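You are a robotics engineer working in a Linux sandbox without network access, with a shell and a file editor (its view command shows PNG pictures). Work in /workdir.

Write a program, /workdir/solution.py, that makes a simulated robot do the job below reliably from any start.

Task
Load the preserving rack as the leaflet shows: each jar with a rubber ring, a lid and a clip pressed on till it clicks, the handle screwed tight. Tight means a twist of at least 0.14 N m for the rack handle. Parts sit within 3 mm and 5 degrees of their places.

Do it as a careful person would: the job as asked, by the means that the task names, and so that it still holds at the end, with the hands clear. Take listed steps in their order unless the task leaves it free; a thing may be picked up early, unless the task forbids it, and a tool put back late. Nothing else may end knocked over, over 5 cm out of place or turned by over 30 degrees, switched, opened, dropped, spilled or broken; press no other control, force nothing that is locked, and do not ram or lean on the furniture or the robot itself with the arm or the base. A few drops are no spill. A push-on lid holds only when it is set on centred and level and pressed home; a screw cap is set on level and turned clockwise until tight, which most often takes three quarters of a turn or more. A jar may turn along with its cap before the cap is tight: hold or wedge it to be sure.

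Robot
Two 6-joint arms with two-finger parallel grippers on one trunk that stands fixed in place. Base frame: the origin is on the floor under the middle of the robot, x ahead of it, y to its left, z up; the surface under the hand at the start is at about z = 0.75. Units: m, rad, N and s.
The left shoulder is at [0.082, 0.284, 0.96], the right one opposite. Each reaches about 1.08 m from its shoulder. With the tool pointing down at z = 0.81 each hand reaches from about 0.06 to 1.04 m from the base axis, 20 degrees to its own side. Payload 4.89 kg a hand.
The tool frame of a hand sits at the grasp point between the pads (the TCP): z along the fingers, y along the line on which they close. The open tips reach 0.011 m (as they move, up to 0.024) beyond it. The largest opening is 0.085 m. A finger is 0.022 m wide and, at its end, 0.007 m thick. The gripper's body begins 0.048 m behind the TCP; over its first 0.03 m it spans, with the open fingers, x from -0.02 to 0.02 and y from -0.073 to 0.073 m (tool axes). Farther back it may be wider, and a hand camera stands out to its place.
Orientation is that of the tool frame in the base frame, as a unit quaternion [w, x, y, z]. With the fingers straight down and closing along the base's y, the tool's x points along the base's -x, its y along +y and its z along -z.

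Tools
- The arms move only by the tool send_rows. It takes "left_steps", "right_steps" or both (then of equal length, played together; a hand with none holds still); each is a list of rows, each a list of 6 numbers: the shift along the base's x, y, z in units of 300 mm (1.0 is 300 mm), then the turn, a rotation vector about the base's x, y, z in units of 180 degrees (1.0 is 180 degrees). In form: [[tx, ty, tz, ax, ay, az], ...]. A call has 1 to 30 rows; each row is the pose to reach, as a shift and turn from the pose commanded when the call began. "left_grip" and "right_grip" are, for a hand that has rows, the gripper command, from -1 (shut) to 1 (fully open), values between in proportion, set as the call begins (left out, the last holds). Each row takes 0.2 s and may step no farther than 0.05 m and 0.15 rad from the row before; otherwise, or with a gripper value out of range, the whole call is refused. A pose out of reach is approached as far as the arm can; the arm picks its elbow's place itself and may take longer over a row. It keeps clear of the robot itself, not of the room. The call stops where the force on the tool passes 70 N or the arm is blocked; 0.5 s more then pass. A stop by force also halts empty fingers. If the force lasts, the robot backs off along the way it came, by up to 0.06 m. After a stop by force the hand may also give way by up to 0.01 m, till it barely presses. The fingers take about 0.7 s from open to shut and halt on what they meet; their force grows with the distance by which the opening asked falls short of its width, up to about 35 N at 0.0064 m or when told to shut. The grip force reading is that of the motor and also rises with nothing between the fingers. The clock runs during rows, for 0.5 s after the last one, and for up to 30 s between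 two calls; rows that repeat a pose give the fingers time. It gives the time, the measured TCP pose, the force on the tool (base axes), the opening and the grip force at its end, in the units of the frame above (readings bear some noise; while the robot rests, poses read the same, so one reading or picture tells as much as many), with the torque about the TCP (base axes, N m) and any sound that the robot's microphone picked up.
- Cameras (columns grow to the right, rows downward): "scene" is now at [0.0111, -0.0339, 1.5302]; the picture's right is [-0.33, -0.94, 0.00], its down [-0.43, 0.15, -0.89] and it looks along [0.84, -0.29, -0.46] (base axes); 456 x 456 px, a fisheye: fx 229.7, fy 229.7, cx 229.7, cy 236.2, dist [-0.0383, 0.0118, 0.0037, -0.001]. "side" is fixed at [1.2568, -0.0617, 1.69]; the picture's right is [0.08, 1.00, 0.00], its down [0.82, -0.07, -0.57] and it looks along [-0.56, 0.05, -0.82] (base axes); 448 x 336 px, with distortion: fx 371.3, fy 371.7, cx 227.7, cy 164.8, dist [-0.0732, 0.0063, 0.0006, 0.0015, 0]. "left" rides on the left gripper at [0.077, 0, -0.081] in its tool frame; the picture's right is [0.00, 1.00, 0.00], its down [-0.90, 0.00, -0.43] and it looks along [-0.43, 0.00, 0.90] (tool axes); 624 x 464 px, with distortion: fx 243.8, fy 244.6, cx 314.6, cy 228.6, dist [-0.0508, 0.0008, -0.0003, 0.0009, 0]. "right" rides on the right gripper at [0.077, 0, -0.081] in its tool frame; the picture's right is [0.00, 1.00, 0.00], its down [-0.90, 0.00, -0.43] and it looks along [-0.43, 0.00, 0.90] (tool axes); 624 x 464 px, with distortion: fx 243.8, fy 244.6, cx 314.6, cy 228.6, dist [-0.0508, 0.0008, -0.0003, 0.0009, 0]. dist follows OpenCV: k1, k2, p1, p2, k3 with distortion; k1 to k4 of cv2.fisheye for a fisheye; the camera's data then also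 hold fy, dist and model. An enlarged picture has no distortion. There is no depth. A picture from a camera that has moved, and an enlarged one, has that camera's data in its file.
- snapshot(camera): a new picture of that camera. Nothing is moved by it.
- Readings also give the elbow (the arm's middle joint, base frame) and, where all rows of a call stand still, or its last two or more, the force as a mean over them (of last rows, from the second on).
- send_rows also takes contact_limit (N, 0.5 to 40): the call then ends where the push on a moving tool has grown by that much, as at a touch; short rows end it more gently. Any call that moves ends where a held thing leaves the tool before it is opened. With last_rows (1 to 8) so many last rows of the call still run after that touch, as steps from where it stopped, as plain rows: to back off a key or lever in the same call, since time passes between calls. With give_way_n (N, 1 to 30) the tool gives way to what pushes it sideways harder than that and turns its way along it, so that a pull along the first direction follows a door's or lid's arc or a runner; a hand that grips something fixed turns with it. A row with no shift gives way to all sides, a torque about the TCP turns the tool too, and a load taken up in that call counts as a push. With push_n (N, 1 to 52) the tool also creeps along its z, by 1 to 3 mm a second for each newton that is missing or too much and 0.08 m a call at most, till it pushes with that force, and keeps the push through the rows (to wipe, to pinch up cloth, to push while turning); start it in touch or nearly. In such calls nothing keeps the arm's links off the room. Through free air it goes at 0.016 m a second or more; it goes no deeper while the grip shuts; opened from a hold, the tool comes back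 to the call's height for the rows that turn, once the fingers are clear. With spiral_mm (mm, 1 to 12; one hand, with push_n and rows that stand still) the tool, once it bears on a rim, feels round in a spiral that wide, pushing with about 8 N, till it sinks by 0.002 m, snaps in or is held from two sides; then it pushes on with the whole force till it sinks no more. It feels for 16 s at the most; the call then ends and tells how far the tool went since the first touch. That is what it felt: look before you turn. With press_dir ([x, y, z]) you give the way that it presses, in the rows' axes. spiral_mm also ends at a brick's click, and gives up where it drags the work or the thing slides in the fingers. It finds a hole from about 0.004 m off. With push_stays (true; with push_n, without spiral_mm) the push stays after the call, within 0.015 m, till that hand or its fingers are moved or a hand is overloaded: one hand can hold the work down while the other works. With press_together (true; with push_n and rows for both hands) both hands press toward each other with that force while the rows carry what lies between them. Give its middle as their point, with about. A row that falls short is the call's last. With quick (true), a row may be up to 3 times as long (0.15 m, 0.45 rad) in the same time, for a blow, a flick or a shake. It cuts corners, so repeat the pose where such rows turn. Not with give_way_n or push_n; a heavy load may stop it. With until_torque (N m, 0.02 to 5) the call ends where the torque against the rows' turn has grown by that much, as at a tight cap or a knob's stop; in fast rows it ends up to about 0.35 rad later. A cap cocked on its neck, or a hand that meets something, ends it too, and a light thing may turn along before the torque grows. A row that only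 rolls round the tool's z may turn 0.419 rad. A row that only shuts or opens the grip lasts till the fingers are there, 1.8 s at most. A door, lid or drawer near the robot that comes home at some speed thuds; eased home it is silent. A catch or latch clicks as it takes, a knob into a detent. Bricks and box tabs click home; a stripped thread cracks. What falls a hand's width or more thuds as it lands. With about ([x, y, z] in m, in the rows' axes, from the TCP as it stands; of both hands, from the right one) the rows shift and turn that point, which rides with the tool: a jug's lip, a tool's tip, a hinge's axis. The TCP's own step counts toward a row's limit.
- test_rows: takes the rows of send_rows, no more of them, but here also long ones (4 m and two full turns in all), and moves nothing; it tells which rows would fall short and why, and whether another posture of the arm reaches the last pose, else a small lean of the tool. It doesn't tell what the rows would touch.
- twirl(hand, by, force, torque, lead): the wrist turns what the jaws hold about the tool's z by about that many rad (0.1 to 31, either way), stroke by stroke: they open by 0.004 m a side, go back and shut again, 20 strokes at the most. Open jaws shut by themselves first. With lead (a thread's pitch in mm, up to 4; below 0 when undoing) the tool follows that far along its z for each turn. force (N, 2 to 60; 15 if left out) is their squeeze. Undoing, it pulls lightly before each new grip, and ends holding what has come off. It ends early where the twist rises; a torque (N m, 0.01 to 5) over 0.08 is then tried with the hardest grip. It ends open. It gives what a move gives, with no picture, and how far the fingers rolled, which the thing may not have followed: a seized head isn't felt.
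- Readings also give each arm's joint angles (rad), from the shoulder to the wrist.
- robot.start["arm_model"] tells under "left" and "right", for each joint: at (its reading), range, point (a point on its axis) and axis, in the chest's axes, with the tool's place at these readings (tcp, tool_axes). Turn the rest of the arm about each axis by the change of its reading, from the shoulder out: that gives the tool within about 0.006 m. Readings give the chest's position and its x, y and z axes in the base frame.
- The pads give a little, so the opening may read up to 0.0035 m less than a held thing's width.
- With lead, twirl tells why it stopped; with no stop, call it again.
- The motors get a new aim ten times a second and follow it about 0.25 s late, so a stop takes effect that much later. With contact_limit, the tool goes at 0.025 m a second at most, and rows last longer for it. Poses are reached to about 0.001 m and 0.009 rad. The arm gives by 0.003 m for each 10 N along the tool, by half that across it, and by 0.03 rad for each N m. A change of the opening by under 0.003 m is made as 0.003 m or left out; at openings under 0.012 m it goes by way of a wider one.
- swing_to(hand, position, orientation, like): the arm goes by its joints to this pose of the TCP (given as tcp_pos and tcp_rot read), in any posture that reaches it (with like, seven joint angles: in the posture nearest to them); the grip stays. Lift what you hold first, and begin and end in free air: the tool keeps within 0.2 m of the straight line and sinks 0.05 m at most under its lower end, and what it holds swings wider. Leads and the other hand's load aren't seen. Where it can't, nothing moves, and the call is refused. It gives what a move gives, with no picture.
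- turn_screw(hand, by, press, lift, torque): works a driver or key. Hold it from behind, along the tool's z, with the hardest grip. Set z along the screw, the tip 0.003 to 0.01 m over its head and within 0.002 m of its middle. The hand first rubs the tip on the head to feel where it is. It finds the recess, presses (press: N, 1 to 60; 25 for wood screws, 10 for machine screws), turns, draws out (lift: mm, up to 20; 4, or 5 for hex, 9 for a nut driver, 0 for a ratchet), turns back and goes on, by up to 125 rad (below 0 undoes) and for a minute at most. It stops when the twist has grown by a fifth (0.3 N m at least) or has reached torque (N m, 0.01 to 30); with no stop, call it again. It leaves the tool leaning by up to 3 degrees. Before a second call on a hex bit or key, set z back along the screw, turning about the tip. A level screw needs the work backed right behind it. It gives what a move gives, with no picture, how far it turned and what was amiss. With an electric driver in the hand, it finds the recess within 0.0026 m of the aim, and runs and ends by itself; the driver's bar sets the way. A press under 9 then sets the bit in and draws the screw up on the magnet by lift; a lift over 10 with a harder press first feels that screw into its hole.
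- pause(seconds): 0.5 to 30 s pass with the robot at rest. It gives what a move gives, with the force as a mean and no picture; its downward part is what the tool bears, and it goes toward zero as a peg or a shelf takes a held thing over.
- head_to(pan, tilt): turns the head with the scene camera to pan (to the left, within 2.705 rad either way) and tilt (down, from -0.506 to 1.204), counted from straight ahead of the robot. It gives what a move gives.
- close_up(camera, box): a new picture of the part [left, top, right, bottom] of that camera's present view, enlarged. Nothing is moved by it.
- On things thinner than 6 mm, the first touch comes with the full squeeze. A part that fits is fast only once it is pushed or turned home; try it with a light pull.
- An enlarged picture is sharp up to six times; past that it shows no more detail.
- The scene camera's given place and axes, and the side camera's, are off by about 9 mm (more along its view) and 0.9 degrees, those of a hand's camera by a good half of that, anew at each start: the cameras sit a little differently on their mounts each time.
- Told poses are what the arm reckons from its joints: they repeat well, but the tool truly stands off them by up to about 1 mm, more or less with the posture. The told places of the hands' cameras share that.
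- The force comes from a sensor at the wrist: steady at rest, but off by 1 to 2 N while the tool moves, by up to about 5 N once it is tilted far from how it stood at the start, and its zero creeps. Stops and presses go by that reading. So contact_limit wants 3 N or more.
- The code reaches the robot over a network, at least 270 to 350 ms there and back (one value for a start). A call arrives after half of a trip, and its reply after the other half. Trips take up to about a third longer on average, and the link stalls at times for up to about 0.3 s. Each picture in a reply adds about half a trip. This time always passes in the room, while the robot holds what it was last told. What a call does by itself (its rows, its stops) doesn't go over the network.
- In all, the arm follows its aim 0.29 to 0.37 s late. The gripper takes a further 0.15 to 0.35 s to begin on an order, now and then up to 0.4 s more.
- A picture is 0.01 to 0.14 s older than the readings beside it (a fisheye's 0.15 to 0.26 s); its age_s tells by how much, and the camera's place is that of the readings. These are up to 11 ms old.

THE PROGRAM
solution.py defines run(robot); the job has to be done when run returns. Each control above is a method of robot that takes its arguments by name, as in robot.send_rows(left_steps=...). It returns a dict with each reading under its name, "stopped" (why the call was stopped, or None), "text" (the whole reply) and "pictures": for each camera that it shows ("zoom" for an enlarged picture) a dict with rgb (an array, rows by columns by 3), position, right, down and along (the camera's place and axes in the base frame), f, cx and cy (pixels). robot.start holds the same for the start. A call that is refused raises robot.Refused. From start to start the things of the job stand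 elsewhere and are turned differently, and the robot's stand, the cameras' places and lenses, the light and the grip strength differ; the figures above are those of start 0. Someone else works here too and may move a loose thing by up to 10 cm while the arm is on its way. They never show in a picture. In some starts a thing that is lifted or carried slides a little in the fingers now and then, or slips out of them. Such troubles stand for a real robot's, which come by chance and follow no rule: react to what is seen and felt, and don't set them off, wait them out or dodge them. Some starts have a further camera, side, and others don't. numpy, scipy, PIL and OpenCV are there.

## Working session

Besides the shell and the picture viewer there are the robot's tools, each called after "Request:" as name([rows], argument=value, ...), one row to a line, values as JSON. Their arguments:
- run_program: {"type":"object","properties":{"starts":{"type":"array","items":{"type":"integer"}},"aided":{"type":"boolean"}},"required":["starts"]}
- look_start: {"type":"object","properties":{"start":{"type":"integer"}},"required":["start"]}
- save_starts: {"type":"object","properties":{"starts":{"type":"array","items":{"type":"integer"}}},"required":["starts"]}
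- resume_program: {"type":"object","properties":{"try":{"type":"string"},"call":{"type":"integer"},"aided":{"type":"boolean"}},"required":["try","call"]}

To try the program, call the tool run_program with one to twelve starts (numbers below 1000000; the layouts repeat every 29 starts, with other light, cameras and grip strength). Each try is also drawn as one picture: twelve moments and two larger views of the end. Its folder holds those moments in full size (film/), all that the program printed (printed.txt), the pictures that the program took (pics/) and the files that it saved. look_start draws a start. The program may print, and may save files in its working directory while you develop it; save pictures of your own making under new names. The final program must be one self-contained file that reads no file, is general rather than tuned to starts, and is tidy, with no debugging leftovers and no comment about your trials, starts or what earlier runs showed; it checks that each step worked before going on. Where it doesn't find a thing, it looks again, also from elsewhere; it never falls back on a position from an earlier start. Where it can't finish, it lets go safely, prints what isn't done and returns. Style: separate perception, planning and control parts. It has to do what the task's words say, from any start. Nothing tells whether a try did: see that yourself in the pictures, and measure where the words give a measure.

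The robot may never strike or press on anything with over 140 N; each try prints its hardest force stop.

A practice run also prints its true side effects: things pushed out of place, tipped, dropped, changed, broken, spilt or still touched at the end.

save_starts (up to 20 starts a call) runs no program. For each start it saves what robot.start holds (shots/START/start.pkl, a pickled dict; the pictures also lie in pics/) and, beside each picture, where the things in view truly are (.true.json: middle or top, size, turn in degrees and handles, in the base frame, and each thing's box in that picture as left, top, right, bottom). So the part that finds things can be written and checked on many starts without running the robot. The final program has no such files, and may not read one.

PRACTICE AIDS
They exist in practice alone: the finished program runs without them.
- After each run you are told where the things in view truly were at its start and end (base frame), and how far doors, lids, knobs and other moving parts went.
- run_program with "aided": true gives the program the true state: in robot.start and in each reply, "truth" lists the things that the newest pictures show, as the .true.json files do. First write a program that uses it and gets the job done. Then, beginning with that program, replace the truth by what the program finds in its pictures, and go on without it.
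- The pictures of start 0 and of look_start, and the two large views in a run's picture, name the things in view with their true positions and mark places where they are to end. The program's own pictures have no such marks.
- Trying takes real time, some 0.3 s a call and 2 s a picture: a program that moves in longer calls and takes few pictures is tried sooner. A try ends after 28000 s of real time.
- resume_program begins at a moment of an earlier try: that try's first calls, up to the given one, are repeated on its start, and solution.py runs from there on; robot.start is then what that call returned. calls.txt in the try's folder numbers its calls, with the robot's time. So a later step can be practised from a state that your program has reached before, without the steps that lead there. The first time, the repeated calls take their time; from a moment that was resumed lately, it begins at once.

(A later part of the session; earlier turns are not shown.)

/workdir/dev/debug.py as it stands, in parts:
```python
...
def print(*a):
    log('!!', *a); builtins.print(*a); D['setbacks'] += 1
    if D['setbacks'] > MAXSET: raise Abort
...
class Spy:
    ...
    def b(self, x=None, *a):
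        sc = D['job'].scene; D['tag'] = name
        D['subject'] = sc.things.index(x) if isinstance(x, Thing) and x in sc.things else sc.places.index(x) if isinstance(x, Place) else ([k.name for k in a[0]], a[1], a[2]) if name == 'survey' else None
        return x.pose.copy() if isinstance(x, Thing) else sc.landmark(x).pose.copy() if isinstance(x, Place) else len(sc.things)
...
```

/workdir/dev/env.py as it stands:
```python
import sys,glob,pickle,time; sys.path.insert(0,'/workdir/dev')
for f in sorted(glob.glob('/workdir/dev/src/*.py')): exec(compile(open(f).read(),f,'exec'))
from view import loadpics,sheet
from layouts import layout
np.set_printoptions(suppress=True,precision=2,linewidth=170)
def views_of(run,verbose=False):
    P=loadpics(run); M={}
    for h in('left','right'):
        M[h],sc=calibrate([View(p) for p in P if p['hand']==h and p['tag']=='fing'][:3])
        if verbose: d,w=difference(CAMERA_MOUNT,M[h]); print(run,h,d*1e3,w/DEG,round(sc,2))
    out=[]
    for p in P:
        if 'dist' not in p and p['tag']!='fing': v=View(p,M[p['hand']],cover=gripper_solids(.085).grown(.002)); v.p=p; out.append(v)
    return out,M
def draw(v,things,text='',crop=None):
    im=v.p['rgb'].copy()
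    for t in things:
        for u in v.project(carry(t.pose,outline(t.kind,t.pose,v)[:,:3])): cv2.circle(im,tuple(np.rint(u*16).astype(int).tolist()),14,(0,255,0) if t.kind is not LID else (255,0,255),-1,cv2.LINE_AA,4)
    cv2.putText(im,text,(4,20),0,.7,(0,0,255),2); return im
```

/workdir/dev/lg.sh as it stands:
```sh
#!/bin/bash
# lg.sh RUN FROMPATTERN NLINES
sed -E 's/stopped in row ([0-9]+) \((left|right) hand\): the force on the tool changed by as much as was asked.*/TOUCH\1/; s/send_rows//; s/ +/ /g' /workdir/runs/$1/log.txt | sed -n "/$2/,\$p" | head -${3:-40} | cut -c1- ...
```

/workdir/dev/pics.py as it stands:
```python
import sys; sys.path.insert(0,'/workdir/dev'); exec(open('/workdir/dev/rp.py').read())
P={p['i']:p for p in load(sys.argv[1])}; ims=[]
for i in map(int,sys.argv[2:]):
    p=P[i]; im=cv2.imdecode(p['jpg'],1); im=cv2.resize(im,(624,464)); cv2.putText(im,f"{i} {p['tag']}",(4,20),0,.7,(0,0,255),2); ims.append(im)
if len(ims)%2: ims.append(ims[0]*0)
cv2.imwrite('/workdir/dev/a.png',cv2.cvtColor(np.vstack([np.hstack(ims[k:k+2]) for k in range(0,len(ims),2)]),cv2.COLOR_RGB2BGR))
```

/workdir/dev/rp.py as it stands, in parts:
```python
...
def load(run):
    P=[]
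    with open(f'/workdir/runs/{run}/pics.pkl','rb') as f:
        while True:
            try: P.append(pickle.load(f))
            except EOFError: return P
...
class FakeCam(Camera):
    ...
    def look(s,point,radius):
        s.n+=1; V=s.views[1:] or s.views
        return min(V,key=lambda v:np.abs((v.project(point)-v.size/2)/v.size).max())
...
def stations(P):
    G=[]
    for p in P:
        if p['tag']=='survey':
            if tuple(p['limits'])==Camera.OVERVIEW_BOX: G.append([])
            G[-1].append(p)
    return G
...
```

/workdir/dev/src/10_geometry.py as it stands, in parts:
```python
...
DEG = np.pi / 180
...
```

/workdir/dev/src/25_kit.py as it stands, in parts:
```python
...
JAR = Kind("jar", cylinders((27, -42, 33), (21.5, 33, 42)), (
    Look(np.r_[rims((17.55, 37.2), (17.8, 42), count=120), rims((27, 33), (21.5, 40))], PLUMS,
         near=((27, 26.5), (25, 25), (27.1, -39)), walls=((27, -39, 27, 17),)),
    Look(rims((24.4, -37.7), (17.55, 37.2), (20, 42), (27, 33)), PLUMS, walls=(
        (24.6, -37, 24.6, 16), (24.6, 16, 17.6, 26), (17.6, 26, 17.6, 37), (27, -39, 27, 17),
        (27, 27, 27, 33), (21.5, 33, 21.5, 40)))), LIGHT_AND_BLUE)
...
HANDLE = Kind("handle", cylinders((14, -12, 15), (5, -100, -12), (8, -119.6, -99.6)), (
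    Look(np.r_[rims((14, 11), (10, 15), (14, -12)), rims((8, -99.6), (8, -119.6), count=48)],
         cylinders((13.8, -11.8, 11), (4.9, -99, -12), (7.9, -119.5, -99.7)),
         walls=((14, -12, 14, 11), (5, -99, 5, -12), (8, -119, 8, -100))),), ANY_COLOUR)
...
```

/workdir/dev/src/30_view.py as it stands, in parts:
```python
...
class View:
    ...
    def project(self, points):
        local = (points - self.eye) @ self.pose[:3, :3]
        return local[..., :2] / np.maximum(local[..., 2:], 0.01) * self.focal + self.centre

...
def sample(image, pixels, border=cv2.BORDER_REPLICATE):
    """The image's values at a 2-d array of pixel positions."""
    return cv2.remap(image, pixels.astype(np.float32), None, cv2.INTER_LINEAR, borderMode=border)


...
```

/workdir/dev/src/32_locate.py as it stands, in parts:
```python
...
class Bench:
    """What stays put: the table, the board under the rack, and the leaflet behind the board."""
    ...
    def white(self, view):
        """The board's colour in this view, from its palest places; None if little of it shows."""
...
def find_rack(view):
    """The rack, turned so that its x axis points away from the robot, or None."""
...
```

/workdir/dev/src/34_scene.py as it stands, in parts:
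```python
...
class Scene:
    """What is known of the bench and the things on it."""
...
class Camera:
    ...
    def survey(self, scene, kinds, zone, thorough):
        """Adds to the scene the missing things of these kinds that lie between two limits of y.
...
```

```bash
cd /workdir/dev; export OMP_NUM_THREADS=1; python3 pics.py 016_start39 39 42 43 47 52 53;  ./lg.sh 016_start39 "calib left" 26; ./lg.sh 016_start42 "MOVE lid 4" 200 | grep -E "MOVE|!!|feel|mark|survey" | head -40
```

```text
 2.5 calib left True d[-4.9 0.6 0.8] r0.3
 8.4 calib right True d[-4. 7.5 -0.7] r0.6
 14.8 survey p17 cpu22 ((-0.29, 0.08), False) 
 jar (756.0,85.3,804.0) t0 s0.74 
 jar (836.3,85.3,804.0) t0 s0.68 
 jar (916.6,85.2,804.0) t0 s0.67 
 ring (916.1,-251.0,770.5) t0 s0.88 
 ring (755.5,-250.8,770.5) t0 s0.89 
 ring (675.4,-250.6,770.5) t0 s0.91 
 ring (835.7,-250.8,770.5) t0 s0.89 
 lid (551.6,-190.4,756.5) t0 s0.95
 45.2 survey p21 cpu14 ((-1.0, -0.25), False) 
 lid (751.5,-430.4,765.0) t19 s0.70 
 lid (939.1,-330.7,769.0) t5 s0.73 
 lid (799.5,-345.7,768.5) t0 s0.76
 69.1 survey p26 cpu11 ((0.04, 1.0), False) 
 clip (645.1,168.0,769.0) t90 s0.58 
 clip (892.8,160.9,769.0) t90 s0.41 
 clip (757.8,260.2,769.0) t90 s0.58
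 92.7 again p27 True jar (756.6,84.3,804.0) t0 s0.61 d[ 0.6 -1. 0. ] r0.0 err[ 1.6 -0.7 0. ] tt0
 92.7 MOVE jar 1 #35 wall274 right grip 1 (756.6,84.3,828.4) t0 y180 to place c0.0
 100.6 feel (756.6,84.3,828.4) t0 y180 short -0.6 1.5N off [ 0.3 -0.9]
 104.4 hold True 54.1
 109.4 held p28 True s0.61 d[-0.9 -0.4 1.9] r1.3 err[ 0.4 -0.5 1.6] tt0
 109.4 mark p29 True d[ 0.4 -0.9 0. ] r0.1 
 113.8 # 45 [878.1 -35.1 851.1] F [0.1, 0.2, -1.8] w 0.0541 TOUCH4
 529.6 MOVE lid 4 #238 wall856 right grip 4 (801.6,-432.8,783.0) t11 y-89 to place c0.1
 537.2 feel (801.6,-432.8,783.0) t11 y-89 short -0.2 0.4N off [0.4 0.3]
 546.6 mark p81 True d[0.2 0.3 0. ] r0.0 err[-0.8 0.3 0. ] tt0
 552.6 feel (783.7,-124.6,869.1) t14 y-55 short 0.1 1.4N off [-0.1 0.1]
 573.5 MOVE clip 1 #257 wall908 right grip 12 (559.8,-125.9,778.0) t30 y158 to aside(540.0,0.0,770.4) t0 c10.5
 582.0 feel (559.8,-125.9,778.0) t30 y158 short -0.6 0.6N off [ 0.3 -0. ]
 597.6 feel (554.8,-13.6,804.9) t57 y136 short 26.3 0.5N off [-0.8 -0.6]
 605.3 feel (554.8,-13.5,808.1) t54 y135 short 15.9 0.5N off [-0. -0.1]
 613.2 feel (555.0,-13.8,809.0) t54 y135 short 12.2 1.1N off [1. 0.1]
 615.1 !! clip 1: the clip does not go down
 620.9 feel (555.3,-14.2,809.5) t56 y135 short 18.9 0.4N off [-0.7 -0.8]
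 628.3 feel (555.6,-15.0,810.1) t58 y135 short 19.9 0.7N off [-0.1 0.3]
 636.1 feel (555.0,-13.9,809.4) t56 y135 short 15.1 0.3N off [-0.4 0.2]
 648.2 survey p92 cpu23 ((-1, 1), True) 
 683.9 MOVE clip 1 #301 wall1095 right grip 3 (553.5,-0.7,804.4) t8 y-39 to place c0.3
 691.6 feel (553.5,-0.7,804.4) t8 y-39 short 0.2 0.6N off [-0.4 -0.7]
 705.4 mark p95 True d[-0.8 0.5 0. ] r0.0 err[-1.9 -0.7 0.5] tt0
 711.6 feel (874.0,-33.1,888.2) t8 y180 short 0.1 1.1N off [0.4 0.3]
 737.0 MOVE clip 2 #323 wall1179 left grip 22 (841.9,240.6,785.5) t30 y-170 to aside(540.0,0.0,770.4) t0 c10.8
 745.8 feel (841.9,240.6,785.5) t30 y-170 short 0.3 0.6N off [-0.3 -0.3]
 763.4 feel (556.0,-0.3,776.5) t58 y178 short 1.7 1.1N off [ 0.1 -0.5]
 777.4 MOVE clip 2 #337 wall1237 right grip 0 (539.4,-1.4,803.1) t0 y179 to place c-0.3
 785.8 feel (539.4,-1.4,803.1) t0 y179 short 0.1 0.3N off [-0.7 -0.1]
 795.1 mark p100 True d[-0.4 0.6 0. ] r0.0 err[-0.9 -1.3 0.5] tt0
 801.3 feel (875.9,-126.4,886.2) t1 y-179 short 0.9 1.2N off [-0. 0.4]
 829.0 MOVE clip 3 #359 wall1314 left grip 22 (789.1,186.0,785.5) t30 y-39 to aside(540.0,0.0,770.4) t0 c11.7
 836.5 feel (789.1,186.0,785.5) t30 y-39 short -0.3 0.2N off [-0. 0.5]
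 854.6 feel (540.4,16.9,776.0) t60 y-91 short -1.1 1.3N off [ 0.4 -0.4]
 862.6 MOVE clip 3 #372 wall1354 left grip 0 (541.3,0.8,803.1) t0 y-89 to place c0.0
 870.9 feel (541.3,0.8,803.1) t0 y-89 short 0.0 1.2N off [0.1 0. ]
 881.1 mark p105 True d[0.9 1.4 0. ] r0.0 err[-0. -0.1 0.5] tt0
 887.2 feel (786.8,-34.0,885.7) t1 y-180 short 1.2 1.7N off [-0.4 0.4]
 909.1 MOVE clip 4 #393 wall1446 left grip 16 (927.3,224.6,787.8) t0 y-88 to aside(540.0,0.0,757.0) t90 c15.9
 917.9 feel (927.3,224.6,787.8) t0 y-88 short 0.0 1.0N off [0.5 0.1]
 936.6 feel (509.4,-1.5,781.0) t22 y-179 short 0.6 1.8N off [-0.1 0.1]
 942.6 MOVE clip 4 #408 wall1492 left grip 12 (507.5,-1.0,778.0) t30 y-178 to aside(540.0,0.0,770.4) t0 c10.5
 950.1 feel (507.5,-1.0,778.0) t30 y-178 short 0.6 0.2N off [-0.3 -0.1]
 968.5 feel (555.6,14.8,806.2) t58 y-135 short -2.8 1.0N off [ 0.5 -0.8]
 976.6 MOVE clip 4 #422 wall1533 left grip 3 (540.2,-0.6,804.4) t8 y-135 to place c0.3
 984.1 feel (540.2,-0.6,804.4) t8 y-135 short 0.5 0.3N off [-0.4 -0.1]
```

View /workdir/dev/a.png

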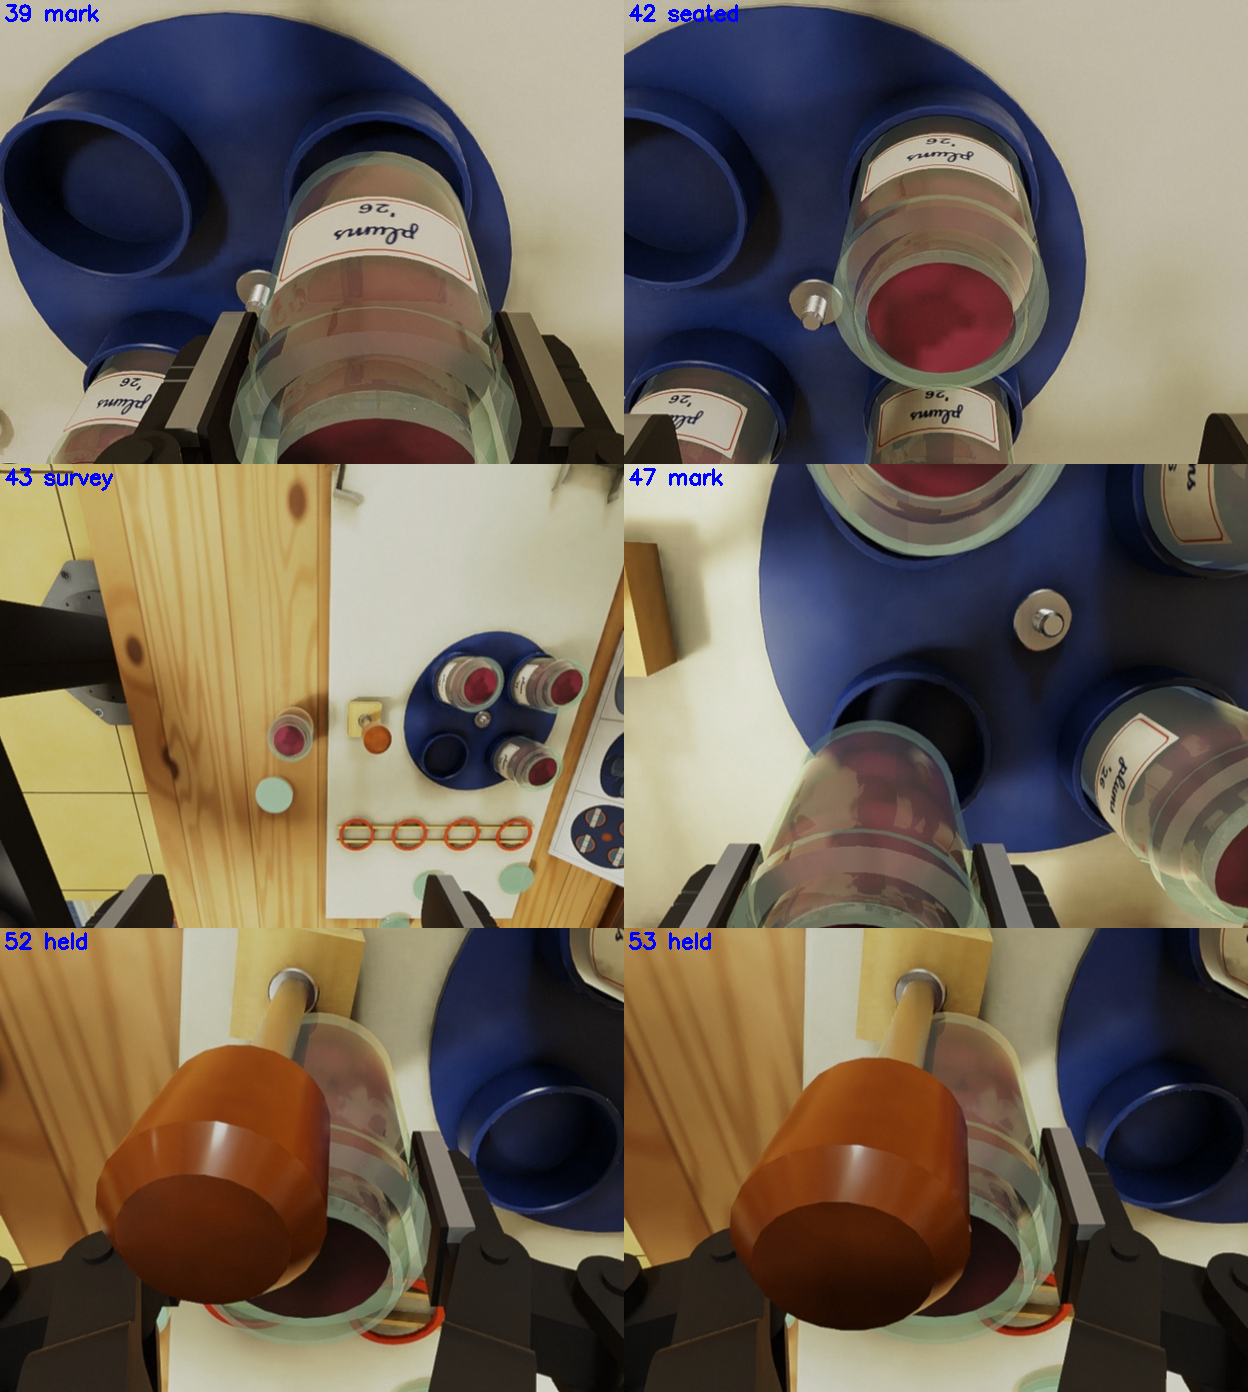

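```bash
cd /workdir/dev; export OMP_NUM_THREADS=1; ./lg.sh 016_start42 "MOVE clip 1" 12;  ./lg.sh 016_start42 "MOVE clip 4 #422" 22; python3 pics.py 016_start42 85 86 87 112 113 114
cat > /tmp/t6.py <<'E'
import sys; sys.path.insert(0,'/workdir/dev'); exec(open('/workdir/dev/rp.py').read())
_g=glimpse; _l=locate
def glimpse(kind,view,spot,b):
    r=_g(kind,view,spot,b)
    if kind in(JAR,HANDLE) and r>.2: print('glimpse',kind.name,spot,round(r,2))
    return r
def locate(kind,view,spot,*a):
    r=_l(kind,view,spot,*a); print('locate',kind.name,spot,r and (r.position,round(r.tilt/DEG),round(r.score,2))); return r
g=stations(load(sys.argv[1]))[0]; c=FakeCam(g); sc=Scene(); c.survey(sc,[JAR,HANDLE],(-.29,.08),False)
E
python3 /tmp/t6.py 016_start39
```

```text
 573.5 MOVE clip 1 #257 wall908 right grip 12 (559.8,-125.9,778.0) t30 y158 to aside(540.0,0.0,770.4) t0 c10.5
 582.0 feel (559.8,-125.9,778.0) t30 y158 short -0.6 0.6N off [ 0.3 -0. ]
 585.3 hold True 22.0
 593.5 held p85 True s0.59 d[-1.6 0.2 -3.5] r2.9 err[-1. -0.7 -1.1] tt3
 597.6 # 266 [554. -14.2 831.2] F [-1.4, -0.1, -0.9] w 0.022 TOUCH5
 597.6 feel (554.8,-13.6,804.9) t57 y136 short 26.3 0.5N off [-0.8 -0.6]
 600.7 held p86 True s0.59 d[-1.1 1.2 -2.2] r2.7 err[-2.2 0.3 -3.6] tt1
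 605.3 # 271 [554.8 -13.6 824. ] F [-1.2, 0.2, -0.8] w 0.022 TOUCH7
 605.3 feel (554.8,-13.5,808.1) t54 y135 short 15.9 0.5N off [-0. -0.1]
 608.4 held p87 True s0.59 d[-0.2 0.2 -1. ] r0.2 err[-2.1 0.5 -3.8] tt2
 613.2 # 276 [556. -13.7 821.2] F [-1.3, -0.3, -0.3] w 0.022 TOUCH7
 613.2 feel (555.0,-13.8,809.0) t54 y135 short 12.2 1.1N off [1. 0.1]
 976.6 MOVE clip 4 #422 wall1533 left grip 3 (540.2,-0.6,804.4) t8 y-135 to place c0.3
 984.1 feel (540.2,-0.6,804.4) t8 y-135 short 0.5 0.3N off [-0.4 -0.1]
 987.3 hold True 22.0
 992.9 held p112 True s0.47 d[-1.6 0.1 0.3] r3.2 err[0.8 0.3 0.9] tt5
 992.9 mark p113 False d[0. 0. 0.] r0.0 err[-85. 24.6 0.5] tt0
 999.3 feel (781.1,-126.2,887.3) t11 y-179 short -5.7 1.3N off [0.5 0.2]
1001.8 # 433 15 [ 782.1 -125.5 844.3] F [3.1, 1.5, 8.5] w 0.022
1004.3 # 434 24 [ 784.8 -125.3 833.1] F [10.3, 1.7, 17.4] w 0.022
1006.8 # 435 32 [ 786.6 -123.6 817. ] F [20.7, 2.3, 26.8] w 0.022
1009.2 # 436 41 [ 786.8 -123.8 816.4] F [14.2, 5.6, 42.6] w 0.022
1011.7 # 437 50 [ 786.5 -124.2 815.5] F [14.3, 5.9, 50.8] w 0.022
1019.6 !! clip 4: it did not click
1023.7 held p114 True s0.47 d[0.6 0.1 1.3] r3.4 err[ 0.9 -0.1 0.4] tt3
1029.3 # 446 [538.9 -1. 803.3] F [0.1, -0.1, 1.2] w 0.022 TOUCH12
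1029.3 feel (538.4,-1.0,803.0) t8 y-179 short 0.3 1.2N off [ 0.5 -0. ]
1044.4 seated p115 None
1044.4 !! lid 4: it is not to be seen in its place
1051.6 survey p119 cpu2 ((-1, 1), True)
1059.6 survey p122 cpu2 ((-0.29, 0.08), True)
1066.1 survey p123 cpu0 ((-1.0, -0.25), True)
1074.8 survey p124 cpu0 ((0.04, 1.0), True)
1074.8 !! lid 4: no lid is in sight and within reach
glimpse jar [0.38 0.   0.81] 0.57
glimpse jar [0.98 0.06 0.81] 0.25
glimpse jar [0.9  0.07 0.81] 0.57
glimpse jar [ 0.98 -0.03  0.81] 0.31
glimpse jar [0.83 0.06 0.81] 0.6
glimpse jar [ 0.59 -0.08  0.81] 0.79
glimpse jar [ 0.82 -0.08  0.81] 0.5
glimpse jar [0.73 0.07 0.81] 0.66
glimpse jar [0.41 0.03 0.81] 0.32
glimpse jar [0.93 0.06 0.81] 0.44
locate jar [ 0.59 -0.08  0.81] (array([ 0.58, -0.1 ,  0.79]), 0, np.float64(0.76))
locate jar [0.73 0.07 0.81] (array([0.76, 0.09, 0.8 ]), 0, np.float64(0.74))
locate jar [0.83 0.06 0.81] (array([0.84, 0.09, 0.8 ]), 0, np.float64(0.67))
locate jar [0.9  0.07 0.81] (array([0.92, 0.09, 0.8 ]), 0, np.float64(0.67))
locate jar [0.38 0.   0.81] (array([0.37, 0.  , 0.78]), 90, np.float64(0.32))
locate jar [ 0.82 -0.08  0.81] (array([ 0.86, -0.11,  0.8 ]), 0, np.float64(0.33))
glimpse handle [ 0.67 -0.09  0.83] 0.65
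glimpse handle [ 0.68 -0.21  0.83] 0.31
glimpse handle [ 0.76 -0.21  0.83] 0.23
glimpse handle [ 0.83 -0.21  0.83] 0.25
glimpse handle [ 0.88 -0.23  0.83] 0.24
glimpse handle [ 0.69 -0.24  0.83] 0.24
glimpse handle [ 0.79 -0.22  0.83] 0.25
glimpse handle [ 0.75 -0.25  0.83] 0.22
glimpse handle [ 0.72 -0.21  0.83] 0.21
glimpse handle [ 0.66 -0.24  0.83] 0.3
glimpse handle [ 0.92 -0.22  0.83] 0.24
locate handle [ 0.67 -0.09  0.83] (array([ 0.68, -0.08,  0.88]), 0, np.float64(0.7))
```

View /workdir/dev/a.png

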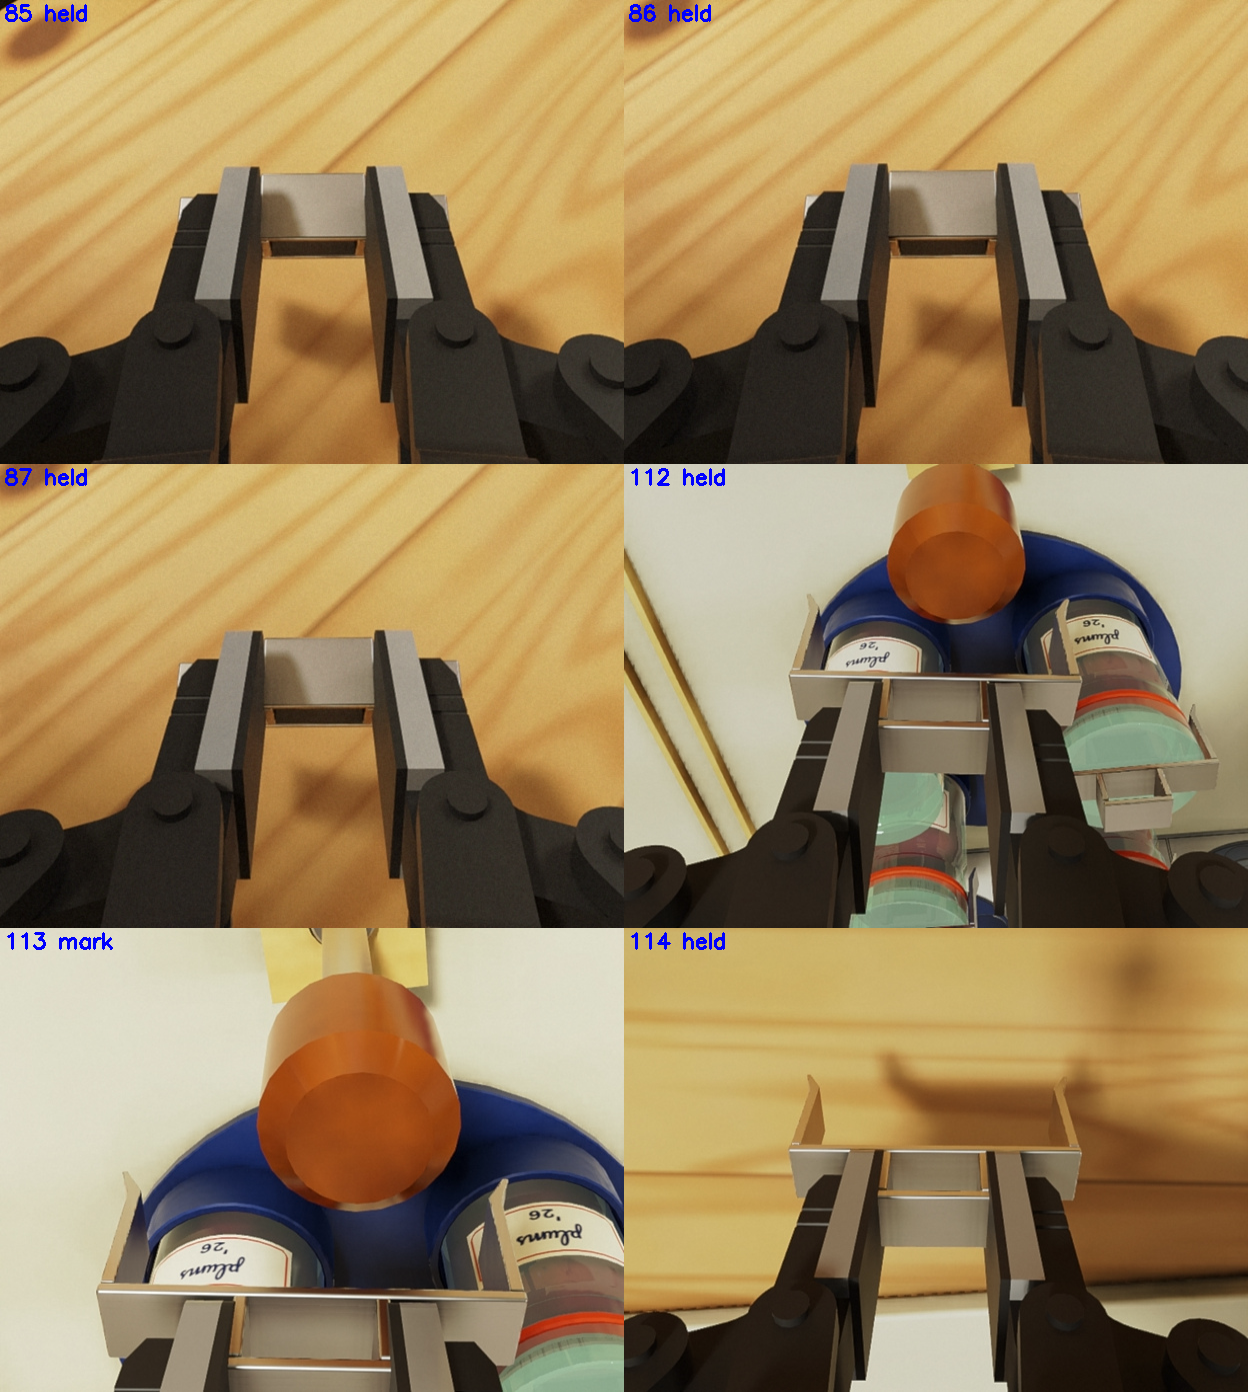

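```bash
cd /workdir/dev; export OMP_NUM_THREADS=1
for r in ../runs/016*; do echo -n "$(basename $r): "; sed '/MOVE/,$d' $r/log.txt | grep -oE "^ +(jar|handle|ring|lid|clip)" | sort | uniq -c | tr -s ' \n' ' '; grep calib $r/log.txt | awk '{printf "%s ", $4}'; echo; done
cat > /tmp/t7.py <<'E'
import sys; sys.path.insert(0,'/workdir/dev'); exec(open('/workdir/dev/rp.py').read())
ims=[]
for r in ('016_start39','016_start42'):
    g=stations(load(r))[0]; c=FakeCam(g); sc=Scene(); v=c.views[0]; sc.rack=find_rack(v); b=Bench(sc.rack.pose); w=b.white(v); print(r,'white',np.exp(w)-12)
    for p,pt in (('handle',sc.rack.position+(-.155,0,.125)),):
        u=c.look(pt,.1); px=u.project(pt[None]); print(p,np.exp(sample(u.log,px[None])[0,0])-12, sample(u.log,px[None])[0,0]-w, 'overview',np.exp(sample(v.log,v.project(pt[None])[None])[0,0])-12)
        ims+=[cv2.resize(v.p['rgb'],(624,464)),cv2.resize(u.p['rgb'],(624,464))]
cv2.imwrite('/workdir/dev/a.png',cv2.cvtColor(np.vstack([np.hstack(ims[k:k+2]) for k in range(0,len(ims),2)]),cv2.COLOR_RGB2BGR))
E
python3 /tmp/t7.py
```

```text
016_start29:  3 clip 1 handle 4 jar 4 lid 4 ring True True 
016_start30:  4 clip 1 handle 4 jar 4 lid 4 ring True True 
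016_start31:  3 clip 1 handle 4 jar 4 lid 4 ring True True 
016_start35:  3 clip 1 handle 4 jar 4 lid 4 ring True True 
016_start36:  4 clip 1 handle 4 jar 4 lid 4 ring True True 
016_start37:  4 clip 1 handle 4 jar 4 lid 4 ring True True 
016_start38:  3 clip 1 handle 3 jar 4 lid 4 ring True True 
016_start39:  3 clip 3 jar 4 lid 4 ring True True 
016_start40:  4 clip 1 handle 4 jar 4 lid 4 ring True True 
016_start41:  3 clip 1 handle 4 jar 4 lid 4 ring True True 
016_start42:  4 clip 4 jar 4 lid 4 ring True True 
016_start43:  3 clip 1 handle 4 jar 4 lid 4 ring True True 
016_start39 white [195.8  194.78 180.53]
handle [174.82 103.41  49.4 ] [-0.11 -0.58 -1.14] overview [160.38  94.87  44.74]
016_start42 white [230.05 222.7  202.26]
handle [203.81 115.91  55.78] [-0.11 -0.61 -1.15] overview [186.33 104.79  48.17]
```

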